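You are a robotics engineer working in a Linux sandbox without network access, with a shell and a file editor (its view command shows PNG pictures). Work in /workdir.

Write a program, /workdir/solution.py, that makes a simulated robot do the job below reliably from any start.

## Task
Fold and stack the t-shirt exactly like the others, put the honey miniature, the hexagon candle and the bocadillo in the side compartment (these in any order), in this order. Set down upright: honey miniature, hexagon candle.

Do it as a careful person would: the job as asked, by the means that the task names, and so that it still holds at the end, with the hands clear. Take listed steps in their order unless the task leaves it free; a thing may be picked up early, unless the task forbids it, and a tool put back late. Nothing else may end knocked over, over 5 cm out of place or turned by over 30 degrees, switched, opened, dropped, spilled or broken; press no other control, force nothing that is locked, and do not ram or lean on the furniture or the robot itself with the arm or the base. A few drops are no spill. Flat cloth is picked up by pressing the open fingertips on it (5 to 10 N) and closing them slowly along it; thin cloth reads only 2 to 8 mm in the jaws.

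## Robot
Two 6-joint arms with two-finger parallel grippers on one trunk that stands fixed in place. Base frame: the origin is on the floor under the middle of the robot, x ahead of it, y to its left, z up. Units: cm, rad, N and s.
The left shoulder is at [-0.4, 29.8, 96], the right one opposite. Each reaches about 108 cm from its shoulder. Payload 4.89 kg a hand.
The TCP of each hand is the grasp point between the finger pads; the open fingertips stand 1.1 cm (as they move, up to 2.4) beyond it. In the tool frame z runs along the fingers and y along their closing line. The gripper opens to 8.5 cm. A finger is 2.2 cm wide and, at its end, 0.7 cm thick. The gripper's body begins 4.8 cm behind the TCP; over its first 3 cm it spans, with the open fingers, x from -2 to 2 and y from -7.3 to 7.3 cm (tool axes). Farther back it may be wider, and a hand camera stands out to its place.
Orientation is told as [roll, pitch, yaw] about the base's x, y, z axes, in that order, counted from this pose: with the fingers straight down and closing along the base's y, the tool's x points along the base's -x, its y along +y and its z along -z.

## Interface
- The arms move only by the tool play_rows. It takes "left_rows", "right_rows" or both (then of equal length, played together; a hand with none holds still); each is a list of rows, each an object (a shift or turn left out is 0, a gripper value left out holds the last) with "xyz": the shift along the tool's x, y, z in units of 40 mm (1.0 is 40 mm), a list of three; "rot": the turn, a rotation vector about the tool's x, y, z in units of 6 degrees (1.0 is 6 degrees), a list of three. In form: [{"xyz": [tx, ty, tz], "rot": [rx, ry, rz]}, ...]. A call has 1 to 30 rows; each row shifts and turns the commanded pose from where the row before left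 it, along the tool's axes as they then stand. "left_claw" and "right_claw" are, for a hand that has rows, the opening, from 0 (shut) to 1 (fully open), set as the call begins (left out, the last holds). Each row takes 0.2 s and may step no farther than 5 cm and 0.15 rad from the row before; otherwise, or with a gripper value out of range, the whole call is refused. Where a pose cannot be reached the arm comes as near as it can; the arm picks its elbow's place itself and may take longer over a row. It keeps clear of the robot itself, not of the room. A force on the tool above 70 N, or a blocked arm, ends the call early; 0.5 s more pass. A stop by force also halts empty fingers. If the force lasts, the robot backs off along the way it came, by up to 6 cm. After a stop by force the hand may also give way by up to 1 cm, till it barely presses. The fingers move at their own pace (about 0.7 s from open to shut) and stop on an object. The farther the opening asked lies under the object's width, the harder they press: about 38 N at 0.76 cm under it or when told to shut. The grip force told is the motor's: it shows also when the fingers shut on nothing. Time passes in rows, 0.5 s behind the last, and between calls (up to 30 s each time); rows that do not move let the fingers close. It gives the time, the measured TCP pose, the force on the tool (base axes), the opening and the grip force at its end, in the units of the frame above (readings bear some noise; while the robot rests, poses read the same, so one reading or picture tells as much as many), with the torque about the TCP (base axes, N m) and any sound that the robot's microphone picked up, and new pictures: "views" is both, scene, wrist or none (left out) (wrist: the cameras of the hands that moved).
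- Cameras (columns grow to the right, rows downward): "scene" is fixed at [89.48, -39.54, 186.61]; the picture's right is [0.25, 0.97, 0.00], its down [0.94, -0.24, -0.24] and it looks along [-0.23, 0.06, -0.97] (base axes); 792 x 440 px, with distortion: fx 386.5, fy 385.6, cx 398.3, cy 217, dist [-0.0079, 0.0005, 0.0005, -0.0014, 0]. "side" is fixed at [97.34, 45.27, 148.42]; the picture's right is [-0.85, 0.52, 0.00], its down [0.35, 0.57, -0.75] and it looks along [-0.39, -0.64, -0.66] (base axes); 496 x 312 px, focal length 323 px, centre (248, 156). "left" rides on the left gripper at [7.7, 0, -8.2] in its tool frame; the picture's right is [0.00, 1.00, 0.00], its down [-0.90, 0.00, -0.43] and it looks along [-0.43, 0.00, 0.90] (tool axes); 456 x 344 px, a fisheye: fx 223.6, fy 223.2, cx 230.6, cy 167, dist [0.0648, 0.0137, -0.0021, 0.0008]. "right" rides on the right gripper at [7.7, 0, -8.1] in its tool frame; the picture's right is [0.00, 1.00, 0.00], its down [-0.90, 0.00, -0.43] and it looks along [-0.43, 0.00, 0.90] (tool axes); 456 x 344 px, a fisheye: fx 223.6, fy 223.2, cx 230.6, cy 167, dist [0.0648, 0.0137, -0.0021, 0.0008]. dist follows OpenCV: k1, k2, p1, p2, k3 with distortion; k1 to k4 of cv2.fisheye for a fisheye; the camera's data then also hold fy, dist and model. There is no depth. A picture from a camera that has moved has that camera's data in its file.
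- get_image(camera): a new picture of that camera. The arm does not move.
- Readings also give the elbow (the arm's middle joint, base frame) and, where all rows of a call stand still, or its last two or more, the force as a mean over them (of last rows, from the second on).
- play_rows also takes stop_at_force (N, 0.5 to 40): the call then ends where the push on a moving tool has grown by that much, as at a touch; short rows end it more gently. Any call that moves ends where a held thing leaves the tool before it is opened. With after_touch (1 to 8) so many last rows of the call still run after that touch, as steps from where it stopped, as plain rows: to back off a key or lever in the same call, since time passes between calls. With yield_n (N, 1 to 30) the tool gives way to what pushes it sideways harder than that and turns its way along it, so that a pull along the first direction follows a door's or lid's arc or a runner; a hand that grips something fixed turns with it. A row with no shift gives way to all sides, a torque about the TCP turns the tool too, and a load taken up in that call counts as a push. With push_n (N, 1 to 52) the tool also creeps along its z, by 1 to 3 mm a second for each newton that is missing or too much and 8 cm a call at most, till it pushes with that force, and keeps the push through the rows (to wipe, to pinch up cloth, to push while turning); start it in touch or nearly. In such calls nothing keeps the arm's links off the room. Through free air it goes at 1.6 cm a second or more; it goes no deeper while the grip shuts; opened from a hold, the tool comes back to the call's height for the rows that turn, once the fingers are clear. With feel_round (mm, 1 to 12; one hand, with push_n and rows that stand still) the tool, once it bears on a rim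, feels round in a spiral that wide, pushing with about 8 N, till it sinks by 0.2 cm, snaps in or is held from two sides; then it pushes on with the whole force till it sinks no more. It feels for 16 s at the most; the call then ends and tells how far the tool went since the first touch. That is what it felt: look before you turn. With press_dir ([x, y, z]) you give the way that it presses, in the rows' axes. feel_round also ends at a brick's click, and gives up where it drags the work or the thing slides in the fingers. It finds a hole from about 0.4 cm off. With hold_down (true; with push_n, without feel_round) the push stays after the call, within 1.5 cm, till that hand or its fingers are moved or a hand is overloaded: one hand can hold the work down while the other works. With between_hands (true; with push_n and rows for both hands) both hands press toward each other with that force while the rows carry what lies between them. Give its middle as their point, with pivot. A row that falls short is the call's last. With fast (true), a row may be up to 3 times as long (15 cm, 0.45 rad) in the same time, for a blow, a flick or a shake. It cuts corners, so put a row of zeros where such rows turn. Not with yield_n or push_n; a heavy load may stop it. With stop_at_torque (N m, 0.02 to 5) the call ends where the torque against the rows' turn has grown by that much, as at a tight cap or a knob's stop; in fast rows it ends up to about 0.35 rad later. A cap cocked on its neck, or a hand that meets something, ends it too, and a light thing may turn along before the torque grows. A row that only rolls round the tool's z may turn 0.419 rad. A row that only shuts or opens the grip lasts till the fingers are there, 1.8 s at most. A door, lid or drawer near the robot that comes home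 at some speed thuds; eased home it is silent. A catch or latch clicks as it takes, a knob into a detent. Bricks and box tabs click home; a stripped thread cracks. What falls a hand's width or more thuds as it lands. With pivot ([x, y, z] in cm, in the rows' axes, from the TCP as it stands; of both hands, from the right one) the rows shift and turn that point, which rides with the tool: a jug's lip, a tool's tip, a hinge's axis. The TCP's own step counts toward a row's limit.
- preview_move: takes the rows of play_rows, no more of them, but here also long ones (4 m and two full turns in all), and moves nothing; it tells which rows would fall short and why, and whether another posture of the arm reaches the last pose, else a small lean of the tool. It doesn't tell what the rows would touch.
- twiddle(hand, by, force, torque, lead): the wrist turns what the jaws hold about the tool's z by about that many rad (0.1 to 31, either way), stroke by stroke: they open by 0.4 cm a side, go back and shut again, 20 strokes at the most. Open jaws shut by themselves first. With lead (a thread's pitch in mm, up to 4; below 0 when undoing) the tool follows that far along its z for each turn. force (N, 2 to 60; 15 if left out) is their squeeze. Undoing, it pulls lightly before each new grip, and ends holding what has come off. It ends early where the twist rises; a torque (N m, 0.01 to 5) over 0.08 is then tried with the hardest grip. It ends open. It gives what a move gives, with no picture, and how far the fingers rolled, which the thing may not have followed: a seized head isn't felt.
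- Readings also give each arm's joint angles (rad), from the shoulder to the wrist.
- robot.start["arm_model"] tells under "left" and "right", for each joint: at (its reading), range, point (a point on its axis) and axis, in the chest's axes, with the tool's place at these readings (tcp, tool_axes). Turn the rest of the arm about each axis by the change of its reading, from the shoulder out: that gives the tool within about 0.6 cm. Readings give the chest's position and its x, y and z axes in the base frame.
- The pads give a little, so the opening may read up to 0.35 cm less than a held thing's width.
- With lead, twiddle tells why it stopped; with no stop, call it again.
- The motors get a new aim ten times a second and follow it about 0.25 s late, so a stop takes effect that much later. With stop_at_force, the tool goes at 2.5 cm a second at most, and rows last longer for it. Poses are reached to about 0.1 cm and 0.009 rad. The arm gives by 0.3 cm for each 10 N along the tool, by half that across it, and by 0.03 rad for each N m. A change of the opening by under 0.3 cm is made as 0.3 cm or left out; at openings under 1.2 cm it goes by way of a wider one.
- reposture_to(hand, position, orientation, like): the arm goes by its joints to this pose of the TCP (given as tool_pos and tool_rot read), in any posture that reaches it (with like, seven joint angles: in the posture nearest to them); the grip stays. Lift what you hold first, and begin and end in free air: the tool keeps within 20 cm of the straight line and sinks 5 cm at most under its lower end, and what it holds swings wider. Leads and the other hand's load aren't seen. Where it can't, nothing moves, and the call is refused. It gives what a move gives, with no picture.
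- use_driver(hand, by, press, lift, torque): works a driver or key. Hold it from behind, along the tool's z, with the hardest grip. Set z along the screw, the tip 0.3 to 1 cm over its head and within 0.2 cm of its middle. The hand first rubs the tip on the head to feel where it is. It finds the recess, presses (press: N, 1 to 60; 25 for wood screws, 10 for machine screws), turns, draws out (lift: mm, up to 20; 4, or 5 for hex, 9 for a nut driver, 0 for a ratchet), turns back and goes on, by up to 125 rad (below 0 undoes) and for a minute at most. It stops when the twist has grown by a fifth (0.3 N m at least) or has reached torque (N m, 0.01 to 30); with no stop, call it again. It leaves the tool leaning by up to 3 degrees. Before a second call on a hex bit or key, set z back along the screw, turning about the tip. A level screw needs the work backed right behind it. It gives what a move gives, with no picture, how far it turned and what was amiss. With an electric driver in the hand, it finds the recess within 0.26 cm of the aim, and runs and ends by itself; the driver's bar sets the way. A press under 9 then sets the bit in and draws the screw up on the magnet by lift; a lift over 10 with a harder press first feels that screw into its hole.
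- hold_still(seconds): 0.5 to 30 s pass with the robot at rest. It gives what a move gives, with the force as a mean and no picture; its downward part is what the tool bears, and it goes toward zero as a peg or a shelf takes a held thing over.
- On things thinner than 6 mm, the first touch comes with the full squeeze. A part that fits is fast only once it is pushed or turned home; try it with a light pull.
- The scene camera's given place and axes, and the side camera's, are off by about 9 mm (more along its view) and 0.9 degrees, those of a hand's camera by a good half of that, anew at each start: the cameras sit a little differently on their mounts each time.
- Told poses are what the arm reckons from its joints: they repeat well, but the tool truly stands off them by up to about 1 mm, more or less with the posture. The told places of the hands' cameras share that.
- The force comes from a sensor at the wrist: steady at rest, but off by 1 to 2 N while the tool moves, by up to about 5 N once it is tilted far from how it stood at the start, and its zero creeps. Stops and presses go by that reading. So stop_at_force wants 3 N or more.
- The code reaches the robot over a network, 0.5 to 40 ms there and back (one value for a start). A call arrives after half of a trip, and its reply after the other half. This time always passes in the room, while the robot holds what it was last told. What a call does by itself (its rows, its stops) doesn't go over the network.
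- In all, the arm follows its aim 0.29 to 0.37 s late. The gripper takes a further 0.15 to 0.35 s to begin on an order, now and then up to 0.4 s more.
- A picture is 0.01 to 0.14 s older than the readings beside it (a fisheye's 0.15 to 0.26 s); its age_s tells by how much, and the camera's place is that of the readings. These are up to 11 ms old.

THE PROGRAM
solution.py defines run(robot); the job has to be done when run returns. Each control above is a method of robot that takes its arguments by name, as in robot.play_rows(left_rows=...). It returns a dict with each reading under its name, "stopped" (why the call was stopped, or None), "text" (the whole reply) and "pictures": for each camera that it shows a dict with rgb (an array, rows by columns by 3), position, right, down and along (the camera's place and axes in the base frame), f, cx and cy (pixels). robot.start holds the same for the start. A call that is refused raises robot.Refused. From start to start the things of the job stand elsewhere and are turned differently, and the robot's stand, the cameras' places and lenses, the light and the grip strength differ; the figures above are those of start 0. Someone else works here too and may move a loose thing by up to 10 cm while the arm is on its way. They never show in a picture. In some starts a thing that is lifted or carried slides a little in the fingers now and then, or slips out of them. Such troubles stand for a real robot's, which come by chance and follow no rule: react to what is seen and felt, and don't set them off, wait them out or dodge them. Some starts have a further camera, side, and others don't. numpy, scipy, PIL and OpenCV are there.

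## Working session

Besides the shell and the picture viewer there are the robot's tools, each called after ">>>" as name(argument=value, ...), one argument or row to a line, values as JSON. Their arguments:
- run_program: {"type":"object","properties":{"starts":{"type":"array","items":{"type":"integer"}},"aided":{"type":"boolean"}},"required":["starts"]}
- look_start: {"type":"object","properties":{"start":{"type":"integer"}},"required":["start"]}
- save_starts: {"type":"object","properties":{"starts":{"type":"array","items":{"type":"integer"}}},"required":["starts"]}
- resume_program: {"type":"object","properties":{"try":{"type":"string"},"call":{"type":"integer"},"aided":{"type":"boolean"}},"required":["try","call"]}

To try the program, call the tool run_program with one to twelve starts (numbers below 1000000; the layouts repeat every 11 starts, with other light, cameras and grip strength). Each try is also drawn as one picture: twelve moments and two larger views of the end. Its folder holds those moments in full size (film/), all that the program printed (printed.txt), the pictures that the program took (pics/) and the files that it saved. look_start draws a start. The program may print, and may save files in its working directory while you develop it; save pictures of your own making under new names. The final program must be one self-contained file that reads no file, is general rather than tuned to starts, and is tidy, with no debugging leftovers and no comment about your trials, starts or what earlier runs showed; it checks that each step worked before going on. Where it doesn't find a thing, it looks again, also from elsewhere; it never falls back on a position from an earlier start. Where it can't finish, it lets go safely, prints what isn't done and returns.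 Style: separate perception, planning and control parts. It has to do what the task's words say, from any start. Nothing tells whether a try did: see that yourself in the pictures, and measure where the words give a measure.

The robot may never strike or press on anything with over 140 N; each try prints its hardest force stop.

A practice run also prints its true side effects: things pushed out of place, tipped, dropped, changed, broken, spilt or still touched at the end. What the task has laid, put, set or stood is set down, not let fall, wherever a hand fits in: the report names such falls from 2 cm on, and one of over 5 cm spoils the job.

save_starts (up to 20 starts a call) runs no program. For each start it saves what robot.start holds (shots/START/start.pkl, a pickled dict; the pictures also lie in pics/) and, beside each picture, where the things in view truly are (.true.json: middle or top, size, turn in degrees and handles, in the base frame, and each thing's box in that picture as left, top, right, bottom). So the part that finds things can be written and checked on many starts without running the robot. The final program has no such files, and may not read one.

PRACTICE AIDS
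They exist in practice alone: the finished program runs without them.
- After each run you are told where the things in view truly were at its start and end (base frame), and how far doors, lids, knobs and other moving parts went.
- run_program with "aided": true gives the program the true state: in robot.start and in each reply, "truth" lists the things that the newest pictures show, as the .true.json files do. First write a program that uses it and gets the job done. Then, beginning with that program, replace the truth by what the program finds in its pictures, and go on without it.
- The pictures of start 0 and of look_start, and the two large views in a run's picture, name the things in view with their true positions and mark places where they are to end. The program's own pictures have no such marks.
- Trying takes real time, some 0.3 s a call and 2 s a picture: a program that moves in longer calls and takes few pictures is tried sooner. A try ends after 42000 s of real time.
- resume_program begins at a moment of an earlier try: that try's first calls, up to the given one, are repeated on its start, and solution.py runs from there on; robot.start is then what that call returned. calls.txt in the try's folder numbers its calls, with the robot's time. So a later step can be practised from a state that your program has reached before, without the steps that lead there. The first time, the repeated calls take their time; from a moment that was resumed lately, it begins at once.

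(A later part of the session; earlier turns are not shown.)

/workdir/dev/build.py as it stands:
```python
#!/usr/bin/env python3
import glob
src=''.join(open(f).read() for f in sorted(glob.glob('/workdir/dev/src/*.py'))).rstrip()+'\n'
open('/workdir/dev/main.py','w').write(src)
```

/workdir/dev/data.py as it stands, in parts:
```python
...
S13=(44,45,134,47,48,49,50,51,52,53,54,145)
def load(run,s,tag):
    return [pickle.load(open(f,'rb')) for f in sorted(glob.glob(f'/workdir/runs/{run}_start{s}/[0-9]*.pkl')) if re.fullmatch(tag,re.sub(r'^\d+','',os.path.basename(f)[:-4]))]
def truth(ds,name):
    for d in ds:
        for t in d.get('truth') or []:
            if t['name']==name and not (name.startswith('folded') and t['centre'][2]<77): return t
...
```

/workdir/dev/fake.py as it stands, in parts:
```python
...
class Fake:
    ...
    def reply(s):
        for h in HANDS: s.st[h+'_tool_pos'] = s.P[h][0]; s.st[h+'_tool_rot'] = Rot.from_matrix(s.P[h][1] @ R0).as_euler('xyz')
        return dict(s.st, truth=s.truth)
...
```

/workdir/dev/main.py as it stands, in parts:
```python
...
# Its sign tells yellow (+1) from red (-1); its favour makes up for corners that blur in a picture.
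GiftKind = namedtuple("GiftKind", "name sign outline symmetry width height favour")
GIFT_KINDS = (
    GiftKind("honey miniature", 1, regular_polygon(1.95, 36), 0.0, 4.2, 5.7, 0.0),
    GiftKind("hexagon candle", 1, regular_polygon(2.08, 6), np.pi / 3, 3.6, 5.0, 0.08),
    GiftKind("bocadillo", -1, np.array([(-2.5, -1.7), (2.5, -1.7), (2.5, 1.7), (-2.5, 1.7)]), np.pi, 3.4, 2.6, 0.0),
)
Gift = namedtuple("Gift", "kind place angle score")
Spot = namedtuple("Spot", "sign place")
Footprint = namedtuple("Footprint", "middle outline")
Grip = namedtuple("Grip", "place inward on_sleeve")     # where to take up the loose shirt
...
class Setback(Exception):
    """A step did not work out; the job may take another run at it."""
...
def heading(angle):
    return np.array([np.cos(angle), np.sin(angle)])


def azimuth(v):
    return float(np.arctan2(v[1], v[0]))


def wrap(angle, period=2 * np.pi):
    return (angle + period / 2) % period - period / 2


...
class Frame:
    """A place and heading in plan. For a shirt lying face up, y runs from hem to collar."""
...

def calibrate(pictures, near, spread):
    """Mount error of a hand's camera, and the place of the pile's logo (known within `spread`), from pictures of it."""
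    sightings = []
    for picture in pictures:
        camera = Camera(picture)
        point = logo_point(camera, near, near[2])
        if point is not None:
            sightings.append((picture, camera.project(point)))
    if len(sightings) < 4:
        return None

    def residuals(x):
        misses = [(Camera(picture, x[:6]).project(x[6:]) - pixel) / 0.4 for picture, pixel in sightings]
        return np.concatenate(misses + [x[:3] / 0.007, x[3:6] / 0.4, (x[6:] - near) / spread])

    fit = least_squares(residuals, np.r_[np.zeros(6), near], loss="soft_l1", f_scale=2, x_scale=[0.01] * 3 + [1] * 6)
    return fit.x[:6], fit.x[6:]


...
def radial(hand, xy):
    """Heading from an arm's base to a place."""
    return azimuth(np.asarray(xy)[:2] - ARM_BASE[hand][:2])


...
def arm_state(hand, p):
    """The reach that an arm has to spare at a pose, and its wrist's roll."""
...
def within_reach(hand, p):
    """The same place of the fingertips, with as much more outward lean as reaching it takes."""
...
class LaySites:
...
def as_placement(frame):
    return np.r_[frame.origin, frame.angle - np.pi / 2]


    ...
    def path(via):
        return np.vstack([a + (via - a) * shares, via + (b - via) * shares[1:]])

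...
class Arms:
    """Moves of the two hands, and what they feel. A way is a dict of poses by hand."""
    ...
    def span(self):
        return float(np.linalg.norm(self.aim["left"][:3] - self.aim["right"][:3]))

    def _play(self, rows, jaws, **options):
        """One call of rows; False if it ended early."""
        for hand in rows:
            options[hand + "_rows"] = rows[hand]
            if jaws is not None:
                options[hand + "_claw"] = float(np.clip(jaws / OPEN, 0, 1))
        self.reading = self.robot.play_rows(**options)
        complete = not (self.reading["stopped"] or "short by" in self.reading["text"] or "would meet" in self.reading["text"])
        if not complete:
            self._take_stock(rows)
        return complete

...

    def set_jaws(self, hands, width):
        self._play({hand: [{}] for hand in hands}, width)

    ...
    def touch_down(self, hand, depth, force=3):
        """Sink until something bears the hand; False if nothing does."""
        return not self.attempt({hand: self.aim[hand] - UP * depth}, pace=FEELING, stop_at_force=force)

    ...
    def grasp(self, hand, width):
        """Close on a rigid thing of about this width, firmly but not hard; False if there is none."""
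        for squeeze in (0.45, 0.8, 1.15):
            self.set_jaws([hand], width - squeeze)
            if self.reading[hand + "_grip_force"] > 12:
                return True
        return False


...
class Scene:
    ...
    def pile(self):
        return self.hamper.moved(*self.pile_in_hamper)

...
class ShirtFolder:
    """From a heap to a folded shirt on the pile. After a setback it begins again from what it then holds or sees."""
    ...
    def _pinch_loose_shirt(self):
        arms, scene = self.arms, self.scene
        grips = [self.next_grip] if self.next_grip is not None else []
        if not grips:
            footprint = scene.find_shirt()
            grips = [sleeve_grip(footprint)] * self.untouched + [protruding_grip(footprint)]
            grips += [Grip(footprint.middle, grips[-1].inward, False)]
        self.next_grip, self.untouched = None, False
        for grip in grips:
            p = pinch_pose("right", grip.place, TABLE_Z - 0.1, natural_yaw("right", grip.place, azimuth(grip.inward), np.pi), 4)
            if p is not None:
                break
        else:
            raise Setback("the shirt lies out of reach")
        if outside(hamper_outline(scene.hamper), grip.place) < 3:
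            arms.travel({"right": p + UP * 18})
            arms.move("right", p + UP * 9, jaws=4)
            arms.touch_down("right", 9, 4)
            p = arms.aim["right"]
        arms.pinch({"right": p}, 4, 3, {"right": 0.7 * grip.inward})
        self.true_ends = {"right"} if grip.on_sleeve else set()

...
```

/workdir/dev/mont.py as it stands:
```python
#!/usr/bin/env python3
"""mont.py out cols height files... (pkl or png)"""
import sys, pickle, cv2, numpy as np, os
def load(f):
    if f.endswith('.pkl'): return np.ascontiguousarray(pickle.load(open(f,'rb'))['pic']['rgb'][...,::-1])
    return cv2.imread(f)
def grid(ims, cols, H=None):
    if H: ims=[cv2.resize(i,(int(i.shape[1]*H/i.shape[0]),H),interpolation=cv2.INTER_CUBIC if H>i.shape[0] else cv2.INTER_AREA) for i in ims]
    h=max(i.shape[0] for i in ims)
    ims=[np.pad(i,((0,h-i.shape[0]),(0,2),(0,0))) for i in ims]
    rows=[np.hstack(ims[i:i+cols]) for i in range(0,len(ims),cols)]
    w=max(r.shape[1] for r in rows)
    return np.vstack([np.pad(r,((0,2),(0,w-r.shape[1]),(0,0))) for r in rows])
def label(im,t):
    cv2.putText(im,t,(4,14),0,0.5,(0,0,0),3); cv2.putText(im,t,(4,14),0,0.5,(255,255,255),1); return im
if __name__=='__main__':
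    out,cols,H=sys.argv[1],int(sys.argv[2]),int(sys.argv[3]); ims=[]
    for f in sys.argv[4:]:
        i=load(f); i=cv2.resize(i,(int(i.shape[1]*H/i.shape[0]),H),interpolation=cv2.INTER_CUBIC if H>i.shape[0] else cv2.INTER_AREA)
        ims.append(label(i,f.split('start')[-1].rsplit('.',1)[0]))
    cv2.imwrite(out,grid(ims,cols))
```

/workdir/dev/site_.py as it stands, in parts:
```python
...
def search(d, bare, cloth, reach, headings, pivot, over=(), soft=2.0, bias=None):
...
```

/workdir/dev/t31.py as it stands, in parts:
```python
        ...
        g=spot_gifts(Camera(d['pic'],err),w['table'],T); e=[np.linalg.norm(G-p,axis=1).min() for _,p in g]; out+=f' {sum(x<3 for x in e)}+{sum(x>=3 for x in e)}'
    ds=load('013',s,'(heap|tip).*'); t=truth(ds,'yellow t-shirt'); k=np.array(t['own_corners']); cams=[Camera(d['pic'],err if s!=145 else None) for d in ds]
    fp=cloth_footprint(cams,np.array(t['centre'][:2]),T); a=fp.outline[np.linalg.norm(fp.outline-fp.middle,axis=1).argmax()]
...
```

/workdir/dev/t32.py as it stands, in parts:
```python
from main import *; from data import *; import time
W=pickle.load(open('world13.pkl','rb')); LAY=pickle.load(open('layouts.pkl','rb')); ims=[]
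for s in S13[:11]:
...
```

View /workdir/v/a.png

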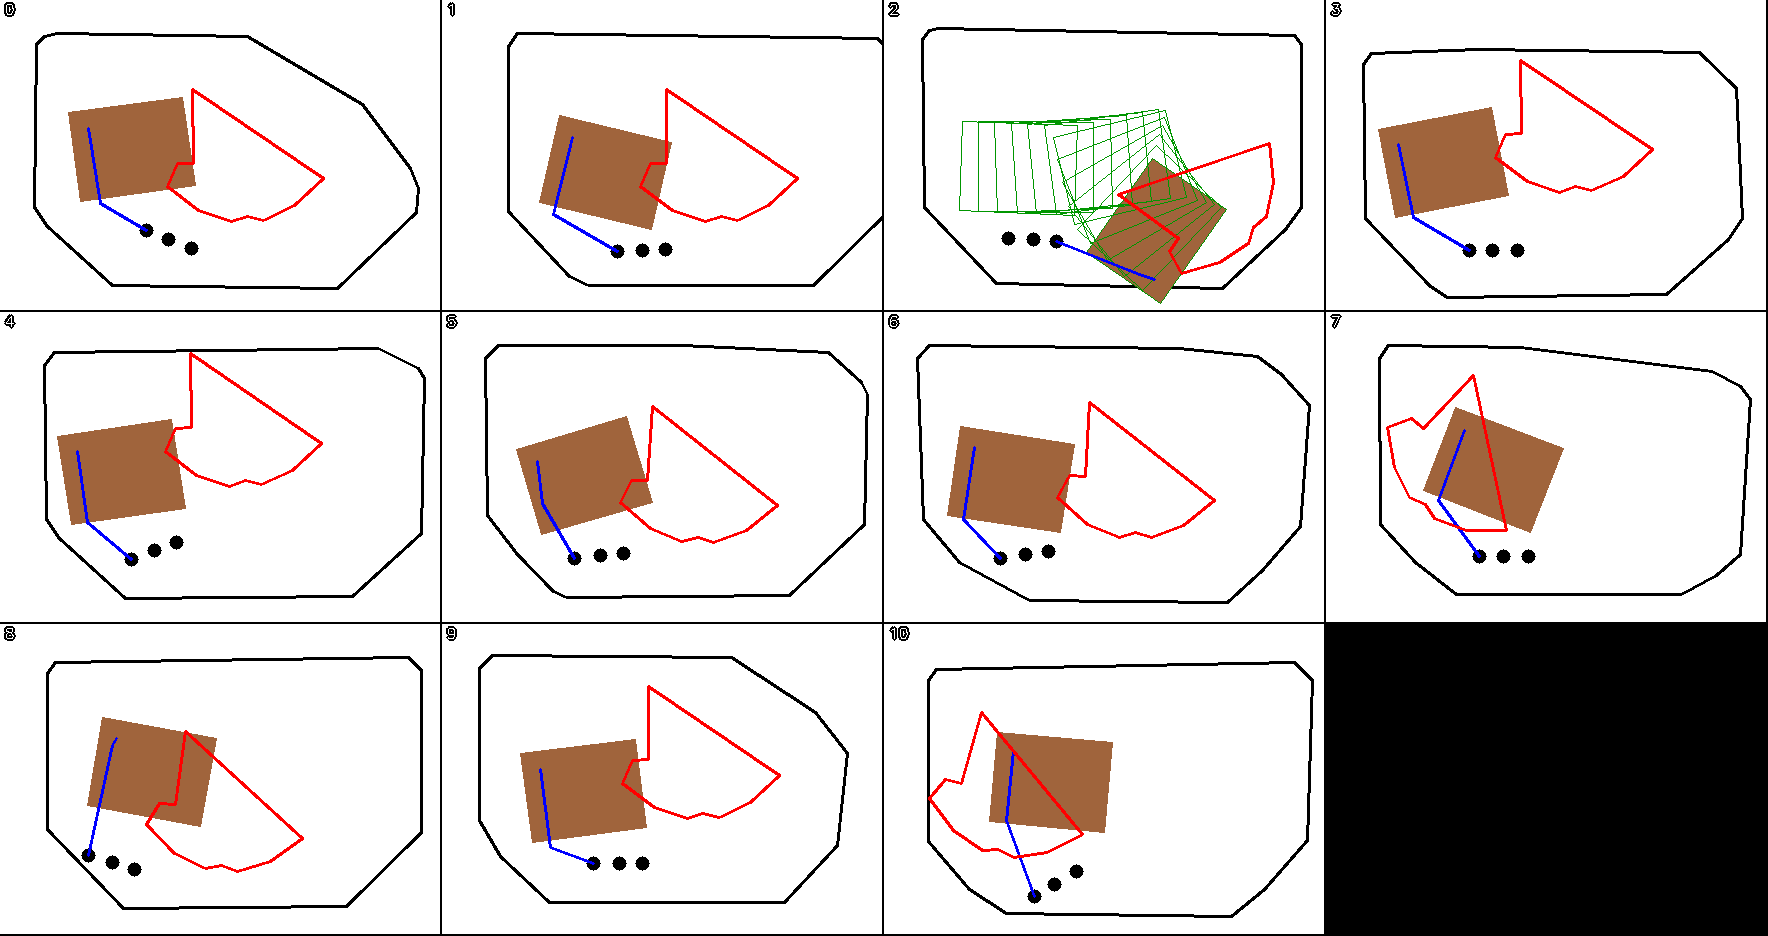

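```bash
cd /workdir/dev; cat > sub.py <<'E'
def sub(f,a,b):
    import glob
    f=glob.glob('/workdir/dev/src/'+f+'*')[0]; s=open(f).read(); assert s.count(a)==1,(f,a,s.count(a)); open(f,'w').write(s.replace(a,b))
E
python - <<'E'
from sub import sub
sub('60','''    cost += np.linalg.norm(trials[:, :2] - hamper.origin, axis=1) / 200
''','''    cost += np.linalg.norm(trials[:, :2] - hamper.origin, axis=1) / 200 + np.abs(wrap(trials[:, 2] - as_placement(hamper)[2]))
''')
E
python build.py; python t32.py | grep -A1 "^2"
cat > harness.py <<'E'
"""dev only: runs main.run with logging and picture capture"""
import sys, time, pickle, inspect, traceback, numpy as np, importlib, os
np.set_printoptions(precision=2, suppress=True, linewidth=220)
def short(v):
    if type(v).__name__ == 'Frame': return f'F({v.origin[0]:.1f},{v.origin[1]:.1f},{np.degrees(v.angle)%360:.1f})'
    if type(v).__name__ == 'GiftKind': return v.name[:5]
    if isinstance(v, np.ndarray): return str(v) if v.size < 13 else f'arr{v.shape}'
    if isinstance(v, (float, np.floating)): return f'{v:.3g}'
    if isinstance(v, dict): return '{' + ' '.join(f'{k[0]}:{short(x)}' for k, x in v.items()) + '}'
    if isinstance(v, (list, tuple)): return '(' + ' '.join(short(x) for x in v[:8]) + ')'
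    return str(v) if v is None or isinstance(v, (int, str, bool, np.bool_)) else type(v).__name__
class Proxy:
    def __init__(s, robot, M):
        s.r = robot; s.M = M; s.Refused = robot.Refused; s.start = {k: v for k, v in robot.start.items() if k != 'truth'}; s.last = robot.start
        s.f = open('log.txt', 'a'); s.t0 = time.time(); s.calls = 0; s.n = 0; s.scene = None; s.save = True
    def say(s, *a): print(f"#{s.calls} [{s.last['clock']:.0f}s r{time.time()-s.t0:.0f}]", *a, file=s.f, flush=True)
    def state(s): return ' '.join(f"{h[0].upper()}{np.array(s.last[h+'_tool_pos'])} F{np.round(s.last[h+'_force'],1)} w{s.last[h+'_width']}" for h in ('left', 'right'))
    def where(s):
        names = [f.f_code.co_name for f, _ in traceback.walk_stack(None) if f.f_code.co_filename.endswith('main.py')]
        return next((n for n in names if n not in ('camera', 'look', '<listcomp>', '_play', 'attempt', 'go', 'move', 'carry', 'set_jaws', 'travel')), '').strip('_')
    def play_rows(s, **k):
        s.last = r = s.r.play_rows(**k); s.calls += 1
        bad = [l for l in r['text'].split('\n') if 'out of reach' in l or 'short' in l or 'would meet' in l]
        if bad: s.say('  !!', s.where(), bad[0][:220])
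        if r['stopped']: s.say('  !!' if 'stop_at_force' not in k else '  touch', s.where(), r['stopped'][:110], s.state())
        w = s.where()
        if w in ('press', 'stretch', 'grasp') or any(k.get(h+'_claw') == 0 for h in ('left', 'right')): s.say('    ', w, s.state(), *([f"g{r['left_grip_force']}/{r['right_grip_force']}"] if w == 'grasp' else []))
        return {k: v for k, v in r.items() if k != 'truth'}
    def get_image(s, camera, tag=None):
        r = s.r.get_image(camera=camera); s.calls += 1; sc = s.scene
        if s.save:
            d = {'pic': r['pictures'][camera], 'truth': r.get('truth'), 'error': sc and sc.errors.get(camera), 'state': {k: v for k, v in s.last.items() if k not in ('pictures', 'text', 'truth')}}
            if sc and sc.pile_in_hamper: d['pile'] = (sc.pile.origin, sc.pile.angle); d['pile_z'] = sc.pile_z; d['table'] = sc.table
            pickle.dump(d, open(f'{s.n:03d}{tag or s.where()}_{camera}.pkl', 'wb')); s.n += 1
        return {k: v for k, v in r.items() if k != 'truth'}
    def extra(s, tag):
        for c in ('scene', 'side'):
            if c in s.start['pictures']: s.get_image(c, tag)
def instrument(M, p, snaps=()):
    def wrap_fn(owner, name, show_args=False):
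        f = getattr(owner, name)
        def g(*a, **k):
            if owner is not M: p.say('>', name)
            if name == 'survey': p.scene = a[0]
            t = time.process_time()
            try: r = f(*a, **k)
            except M.Setback as e: p.say('< SETBACK', name, e, p.state()); raise
            if owner is M: p.say('  ', name, short(r), f'cpu{time.process_time()-t:.1f}')
            else: p.say('<', name, short(r), p.state())
            if name in snaps: p.extra('after_' + name.strip('_'))
            return r
        setattr(owner, name, g)
    for n in 'spot_pile calibrate fit_pile fit_hamper spot_gifts spot_loose_cloth sleeve_grip protruding_grip lowest_point catch_pose fit_collar shoulder_pinches judge_fold fit_gift working_place'.split(): wrap_fn(M, n)
    for c, names in ((M.Scene, 'survey find_shirt'), (M.HamperMover, '_slide'), (M.ShirtFolder, 'take_up _catch_lowest _change_heights lay_out take_shoulders lay_double fold_sides _pat put_down'), (M.GiftPacker, '_carry')):
        for n in names.split(): wrap_fn(c, n)
    st = M.Arms.stretch
    def stretch(self, *a):
        st(self, *a); p.say('   span', round(self.span(), 1))
        if 'stretch' in snaps: p.extra('stretch_' + inspect.stack()[1].function)
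    M.Arms.stretch = stretch
def run(robot, start):
    import main as M, tweak
    p = Proxy(robot, M); tweak.apply(M, start, p); instrument(M, p, tweak.SNAPS)
    try: M.run(p)
    except Exception: p.say(traceback.format_exc()); print('CRASH')
    p.extra('end'); p.say('end')
E
cat > tweak.py <<'E'
SNAPS = ('take_up', '_slide', 'stretch', 'lay_double', '_change_heights')
def apply(M, start, p):
    M.ShirtFolder.ROUNDS = 2
E
cat > dry.py <<'E'
"""kinematic dry run of main.py with stubbed perception"""
import sys, os, pickle, numpy as np, importlib, harness, fake, tweak
from data import S13
W=pickle.load(open('world13.pkl','rb')); os.makedirs('/tmp/dry',exist_ok=True); os.chdir('/tmp/dry')
import main as M
for s in [int(a) for a in sys.argv[2:]] or S13[:11]:
    importlib.reload(M); mode=sys.argv[1]; w=W[s]; T=M.Frame(*w['pile']); r=fake.Fake(s%11); open('log.txt','w').close(); G=[g for g in w['gifts']]
    from data import load, truth
    t=truth(load('013',s,'heap.*'),'yellow t-shirt'); k=np.array(t['own_corners']); old=r.play_rows; st={'n':0,'gifts':[M.Spot(1,G[0]),M.Spot(1,G[1]),M.Spot(-1,G[2])],'face':mode=='down'}
    def play(**kw):
        out=old(**kw)
        for h in M.HANDS:
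            c=kw.get(h+'_claw')
            if c==0: r.st[h+'_width']=.5
            if c is not None: r.st[h+'_grip_force']=20
        return r.reply()
    r.play_rows=play; r.get_image=lambda camera: dict(pictures=r.start['pictures'])
    M.spot_pile=lambda c:T.origin; M.calibrate=lambda p,n,s:(np.zeros(6),n); M.fit_pile=lambda c,l:(T,.3); M.fit_hamper=lambda c,g,*a:(g[0],.08); M.find_table=lambda c,i:w['table']
    M.spot_gifts=lambda *a:list(st['gifts']); M.spot_loose_cloth=lambda *a:np.array(t['centre'][:2]); M.cloth_footprint=lambda *a:M.Footprint(np.array(t['centre'][:2]),k[2:,:2])
    M.sleeve_grip=lambda f:M.Grip(k[3,:2],-M.heading(M.azimuth(f.middle-k[2,:2])-.4),True)
    M.hanging_cloth=lambda c,top:top[:3]+np.array([(2,0,-51),(2,1,-50),(2,5,-49.)]); 
    def collar(c,site,pile):
        st['n']+=1; return site,.2,not(st['face'] and st['n']<3)
    M.fit_collar=collar; M.logo_point=lambda c,n,z:np.r_[n,z]; M.judge_fold=lambda *a:(1.,1.); M.fit_gift=lambda c,sg,n,f:M.Gift(M.GIFT_KINDS[0 if sg>0 else 2],n,.3,.8)
    p=harness.Proxy(r,M); p.save=False; harness.instrument(M,p); M.run(p); print('layout',s%11,'clock',round(r.st['clock']),'calls',p.calls); os.system(f'cp log.txt log{s%11}.txt')
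E
python dry.py up 2>&1 | tail -60
```

```text
2 pile [96.38 52.46] 178 margin [  5.51 -47.93] site [ 76. -14.] 236 0.61 t 0.5 3.1
  working [77. 12.] 215.0 [[7.76 2.41]] 0.03545570373535156
/workdir/dev/harness.py:22: UserWarning: Gimbal lock detected. Setting third angle to zero since it is not possible to uniquely determine all angles.
  s.last = r = s.r.play_rows(**k); s.calls += 1
/workdir/dev/dry.py:11: UserWarning: Gimbal lock detected. Setting third angle to zero since it is not possible to uniquely determine all angles.
  out=old(**kw)
Done.
layout 0 clock 203 calls 172
Done.
layout 1 clock 203 calls 172
Done.
layout 2 clock 244 calls 192
Done.
layout 3 clock 203 calls 172
   REACH right [ 72.06 -36.25  84.19   2.5    0.34   0.87] [32.6, -3.0, 101.3]
   REACH right [ 72.06 -36.25  88.65   2.5    0.34   0.87] [32.0, -3.0, 105.8]
   REACH right [ 72.06 -36.25  93.12   2.5    0.34   0.87] [30.9, -3.0, 110.2]
Done.
layout 4 clock 202 calls 172
   REACH right [ 78.97 -30.89  84.19   2.64   0.21   0.91] [23.7, -3.1, 101.5]
   REACH right [ 78.97 -30.89  88.65   2.64   0.21   0.91] [23.1, -3.1, 106.0]
   REACH right [ 78.97 -30.89  93.12   2.64   0.21   0.91] [22.1, -3.1, 110.4]
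Done.
layout 5 clock 202 calls 172
Done.
layout 6 clock 202 calls 172
Done.
layout 7 clock 204 calls 172
Done.
layout 8 clock 203 calls 172
Done.
layout 9 clock 202 calls 172
Done.
layout 10 clock 203 calls 172
```

```bash
cd /workdir/dev; python - <<'E'
from sub import sub
sub('60','''def within_reach(hand, p):
    """The same place of the fingertips, with as much more outward lean as reaching it takes."""
    if arm_state(hand, p)[0] >= 0.7:
        return p
    outward = np.r_[0, 0, 0, 0, heading(radial(hand, p))]
    low, high = 0.0, max(0.0, 1.15 + (p[2] - 96) / 100 - p[4:] @ outward[4:])
    for _ in range(9):
        middle = (low + high) / 2
        low, high = (low, middle) if arm_state(hand, p + outward * middle)[0] >= 0.7 else (middle, high)
    return p + outward * high
''','''def within_reach(hand, p):
    """The same place of the fingertips, with as much more outward lean and as much less twist as the arm needs."""
    if arm_state(hand, p)[0] < 0.7:
        outward = np.r_[0, 0, 0, 0, heading(radial(hand, p))]
        low, high = 0.0, max(0.0, 1.15 + (p[2] - 96) / 100 - p[4:] @ outward[4:])
        for _ in range(9):
            middle = (low + high) / 2
            low, high = (low, middle) if arm_state(hand, p + outward * middle)[0] >= 0.7 else (middle, high)
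        p = p + outward * high
    twist = p[3] - radial(hand, p)
    roll = wrap(arm_state(hand, p)[1] + twist) - twist
    return p + np.r_[0, 0, 0, roll - np.clip(roll, -2.95, 2.95), 0, 0]
''')
E
python build.py; python -W ignore dry.py down 2>&1 | tail -60; cut -c1-200 /tmp/dry/log2.txt | grep -v "^#[0-9]* \[[0-9]*s r[0-9]*\]     " | head -70
```

```text
Setback with the shirt: it lies face down
Done.
layout 0 clock 260 calls 220
Setback with the shirt: it lies face down
Done.
layout 1 clock 261 calls 220
Setback with the shirt: it lies face down
Done.
layout 2 clock 300 calls 240
Setback with the shirt: it lies face down
Done.
layout 3 clock 260 calls 220
Setback with the shirt: it lies face down
Done.
layout 4 clock 259 calls 220
Setback with the shirt: it lies face down
Done.
layout 5 clock 259 calls 220
Setback with the shirt: it lies face down
Done.
layout 6 clock 259 calls 220
Setback with the shirt: it lies face down
Done.
layout 7 clock 261 calls 220
Setback with the shirt: it lies face down
Done.
layout 8 clock 260 calls 220
Setback with the shirt: it lies face down
Done.
layout 9 clock 259 calls 220
Setback with the shirt: it lies face down
Done.
layout 10 clock 260 calls 220
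#0 [0s r0] > survey
#5 [2s r0]    spot_pile [96.38 52.46] cpu0.0
#22 [23s r0]    calibrate ([0. 0. 0. 0. 0. 0.] [96.38 52.46 79.15]) cpu0.0
#39 [45s r0]    calibrate ([0. 0. 0. 0. 0. 0.] [96.38 52.46 79.15]) cpu0.0
#39 [45s r0]    fit_pile (F(96.4,52.5,177.7) 0.3) cpu0.0
#39 [45s r0]    fit_hamper (F(96.6,57.2,177.7) 0.08) cpu0.0
#39 [45s r0]    spot_gifts ((1 [73.7 45.1]) (1 [74.2 52.4]) (-1 [74.7 60.3])) cpu0.0
#45 [51s r0]    spot_gifts ((1 [73.7 45.1]) (1 [74.2 52.4]) (-1 [74.7 60.3])) cpu0.0
#45 [51s r0] < survey None L[ 80.07  45.42 108.45] F[0. 0. 0.] w8.5 R[ 59.55   9.32 108.34] F[0. 0. 0.] w8.5
#45 [51s r3]    working_place F(77.0,12.0,215.0) cpu2.7
#45 [51s r3] > take_up
#45 [51s r3] > find_shirt
#50 [53s r4]    spot_loose_cloth [77.2 -4.7] cpu0.0
#54 [59s r4] < find_shirt ([77.2 -4.7] [[ 71.2   3.8]
 [ 79.7 -14.6]]) L[ 44.    42.   130.45] F[0. 0. 0.] w8.5 R[83.8  -1.57 97.21] F[0. 0. 0.] w8.5
#54 [59s r4]    sleeve_grip ([ 79.7 -14.6] [-0.21  0.98] True) cpu0.0
#54 [59s r4]    protruding_grip ([71.89  2.82] [ 0.58 -0.82] False) cpu0.0
#64 [74s r4] < take_up right L[ 42.64  12.03 113.22] F[0. 0. 0.] w8.5 R[ 65.81 -20.78 155.77] F[0. 0. 0.] w0.5
#64 [74s r4] > _slide
#72 [91s r4] < _slide None L[62.63 23.43 90.31] F[0. 0. 0.] w2.6 R[ 65.81 -20.78 155.77] F[0. 0. 0.] w0.5
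#74 [93s r4]    fit_hamper (F(77.0,12.0,215.0) 0.08) cpu0.0
#74 [93s r4] > _catch_lowest
#82 [100s r4]    lowest_point [ 70. -20. 104.] cpu0.0
#82 [100s r4]    catch_pose [ 70.7  -22.09 105.4   -1.25   0.5   -1.49] cpu0.0
#84 [103s r4] < _catch_lowest None L[ 69.92 -19.76 105.4 ] F[0. 0. 0.] w0.5 R[ 65.81 -20.78 155.77] F[0. 0. 0.] w0.5
#84 [103s r4] > lay_out
#91 [110s r4]    span 54.0
#96 [118s r4]    fit_hamper (F(77.0,12.0,215.0) 0.08) cpu0.0
#96 [118s r4]    fit_collar (F(98.9,20.0,236.0) 0.2 False) cpu0.0
#98 [119s r4]    fit_hamper (F(77.0,12.0,215.0) 0.08) cpu0.0
#98 [119s r4]    fit_collar (F(98.9,20.0,236.0) 0.2 False) cpu0.0
#98 [119s r4] < SETBACK lay_out it lies face down L[ 55.18  29.23 108.34] F[0. 0. 0.] w8.5 R[ 77.    -1.92 114.45] F[0. 0. 0.] w8.5
#98 [119s r4] > take_up
#108 [131s r4] < take_up right L[ 42.64  12.03 113.22] F[0. 0. 0.] w8.5 R[ 65.81 -20.78 155.77] F[0. 0. 0.] w0.5
#108 [131s r4] > _catch_lowest
#116 [138s r4]    lowest_point [ 70. -20. 104.] cpu0.0
#116 [138s r4]    catch_pose [ 70.7  -22.09 105.4   -1.25   0.5   -1.49] cpu0.0
#118 [141s r4] < _catch_lowest None L[ 69.92 -19.76 105.4 ] F[0. 0. 0.] w0.5 R[ 65.81 -20.78 155.77] F[0. 0. 0.] w0.5
#118 [141s r4] > _change_heights
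#122 [150s r4] < _change_heights None L[ 65.81  20.78 155.77] F[0. 0. 0.] w0.5 R[ 41.35  10.7  107.22] F[0. 0. 0.] w8.5
#122 [150s r4] > _catch_lowest
#130 [156s r4]    lowest_point [ 70.  20. 104.] cpu0.0
#130 [156s r4]    catch_pose [ 70.7   22.09 105.4    1.25   0.5    1.49] cpu0.0
#132 [159s r4] < _catch_lowest None L[ 65.81  20.78 155.77] F[0. 0. 0.] w0.5 R[ 69.92  19.76 105.4 ] F[0. 0. 0.] w0.5
#132 [159s r4] > lay_out
#139 [166s r4]    span 54.0
#144 [174s r4]    fit_hamper (F(77.0,12.0,215.0) 0.08) cpu0.0
#144 [174s r4]    fit_collar (F(98.9,20.0,236.0) 0.2 True) cpu0.0
#144 [174s r4] < lay_out F(98.9,20.0,236.0) L[ 55.18  29.23 108.34] F[0. 0. 0.] w8.5 R[ 71.2  -13.21 114.45] F[0. 0. 0.] w8.5
#144 [174s r4] > take_shoulders
#144 [174s r4]    shoulder_pinches {l:(14.5 [65.03 -4.33 74.6  -0.59  0.14  0.03]) r:(14.5 [ 89.07 -20.55  74.6    2.55  -0.03   0.14])} cpu0.0
#153 [184s r4] < take_shoulders ({l:[14.5  38.42] r:[-14.5   38.42]} {l:8.88e-16 r:1.33e-15}) L[ 70.28   3.89 117.53] F[0. 0. 0.] w0.5 R[ 93.7  -12.93 117.25] F[0. 0. 0.] w0.5
#153 [184s r4] > lay_double
#157 [189s r4]    span 32.0
#161 [197s r4] < lay_double None L[65.36 10.76 94.58] F[0. 0. 0.] w2.5 R[ 84.93 -17.19  94.58] F[0. 0. 0.] w2.5
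#161 [197s r4] > fold_sides
#163 [200s r4]    fit_hamper (F(77.0,12.0,215.0) 0.08) cpu0.0
#175 [212s r4]    span 15.0
#179 [219s r4] > _pat
#185 [226s r4] < _pat None L[90.46  7.15 89.85] F[0. 0. 0.] w3.0 R[78.01 -1.57 89.98] F[0. 0. 0.] w3.0
#185 [226s r4] < fold_sides None L[90.46  7.15 89.85] F[0. 0. 0.] w3.0 R[78.01 -1.57 89.98] F[0. 0. 0.] w3.0
#187 [229s r4]    judge_fold (1 1) cpu0.0
#187 [229s r4] > put_down
#187 [229s r4] < put_down None L[ 50.68  43.4  108.34] F[0. 0. 0.] w8.5 R[ 74.3    4.48 114.44] F[0. 0. 0.] w8.5
#190 [234s r4]    fit_hamper (F(77.0,12.0,215.0) 0.08) cpu0.0
#196 [239s r4]    spot_gifts ((1 [73.7 45.1]) (1 [74.2 52.4]) (-1 [74.7 60.3])) cpu0.0
#198 [241s r4]    fit_gift (honey [73.7 45.1] 0.3 0.8) cpu0.0
#198 [241s r4] > _carry
#205 [251s r4] < _carry None L[62.92 17.64 90.6 ] F[0. 0. 0.] w5.25 R[ 35.   -62.   114.45] F[0. 0. 0.] w8.5
#207 [253s r4]    fit_gift (honey [62.92 17.64] 0.3 0.8) cpu0.0
```

```bash
cd /workdir/dev; cat > tweak.py <<'E'
SNAPS = ('take_up', '_slide', 'stretch', 'lay_double', '_change_heights')
def limit(M, p, latest):
    f = M.ShirtFolder.take_up
    def take_up(self):
        if p.last['clock'] > latest: raise M.Setback('dev limit')
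        return f(self)
    M.ShirtFolder.take_up = take_up
def apply(M, start, p):
    M.ShirtFolder.ROUNDS = 2; limit(M, p, 105)
E
cat > ../solution.py <<'E'
import sys, os, re
sys.path.insert(0, '/workdir/dev')
def run(robot):
    import harness
    m = re.search(r'start(\d+)', os.getcwd())
    harness.run(robot, int(m.group(1)) if m else 0)
E
```

```text
(no output)
```

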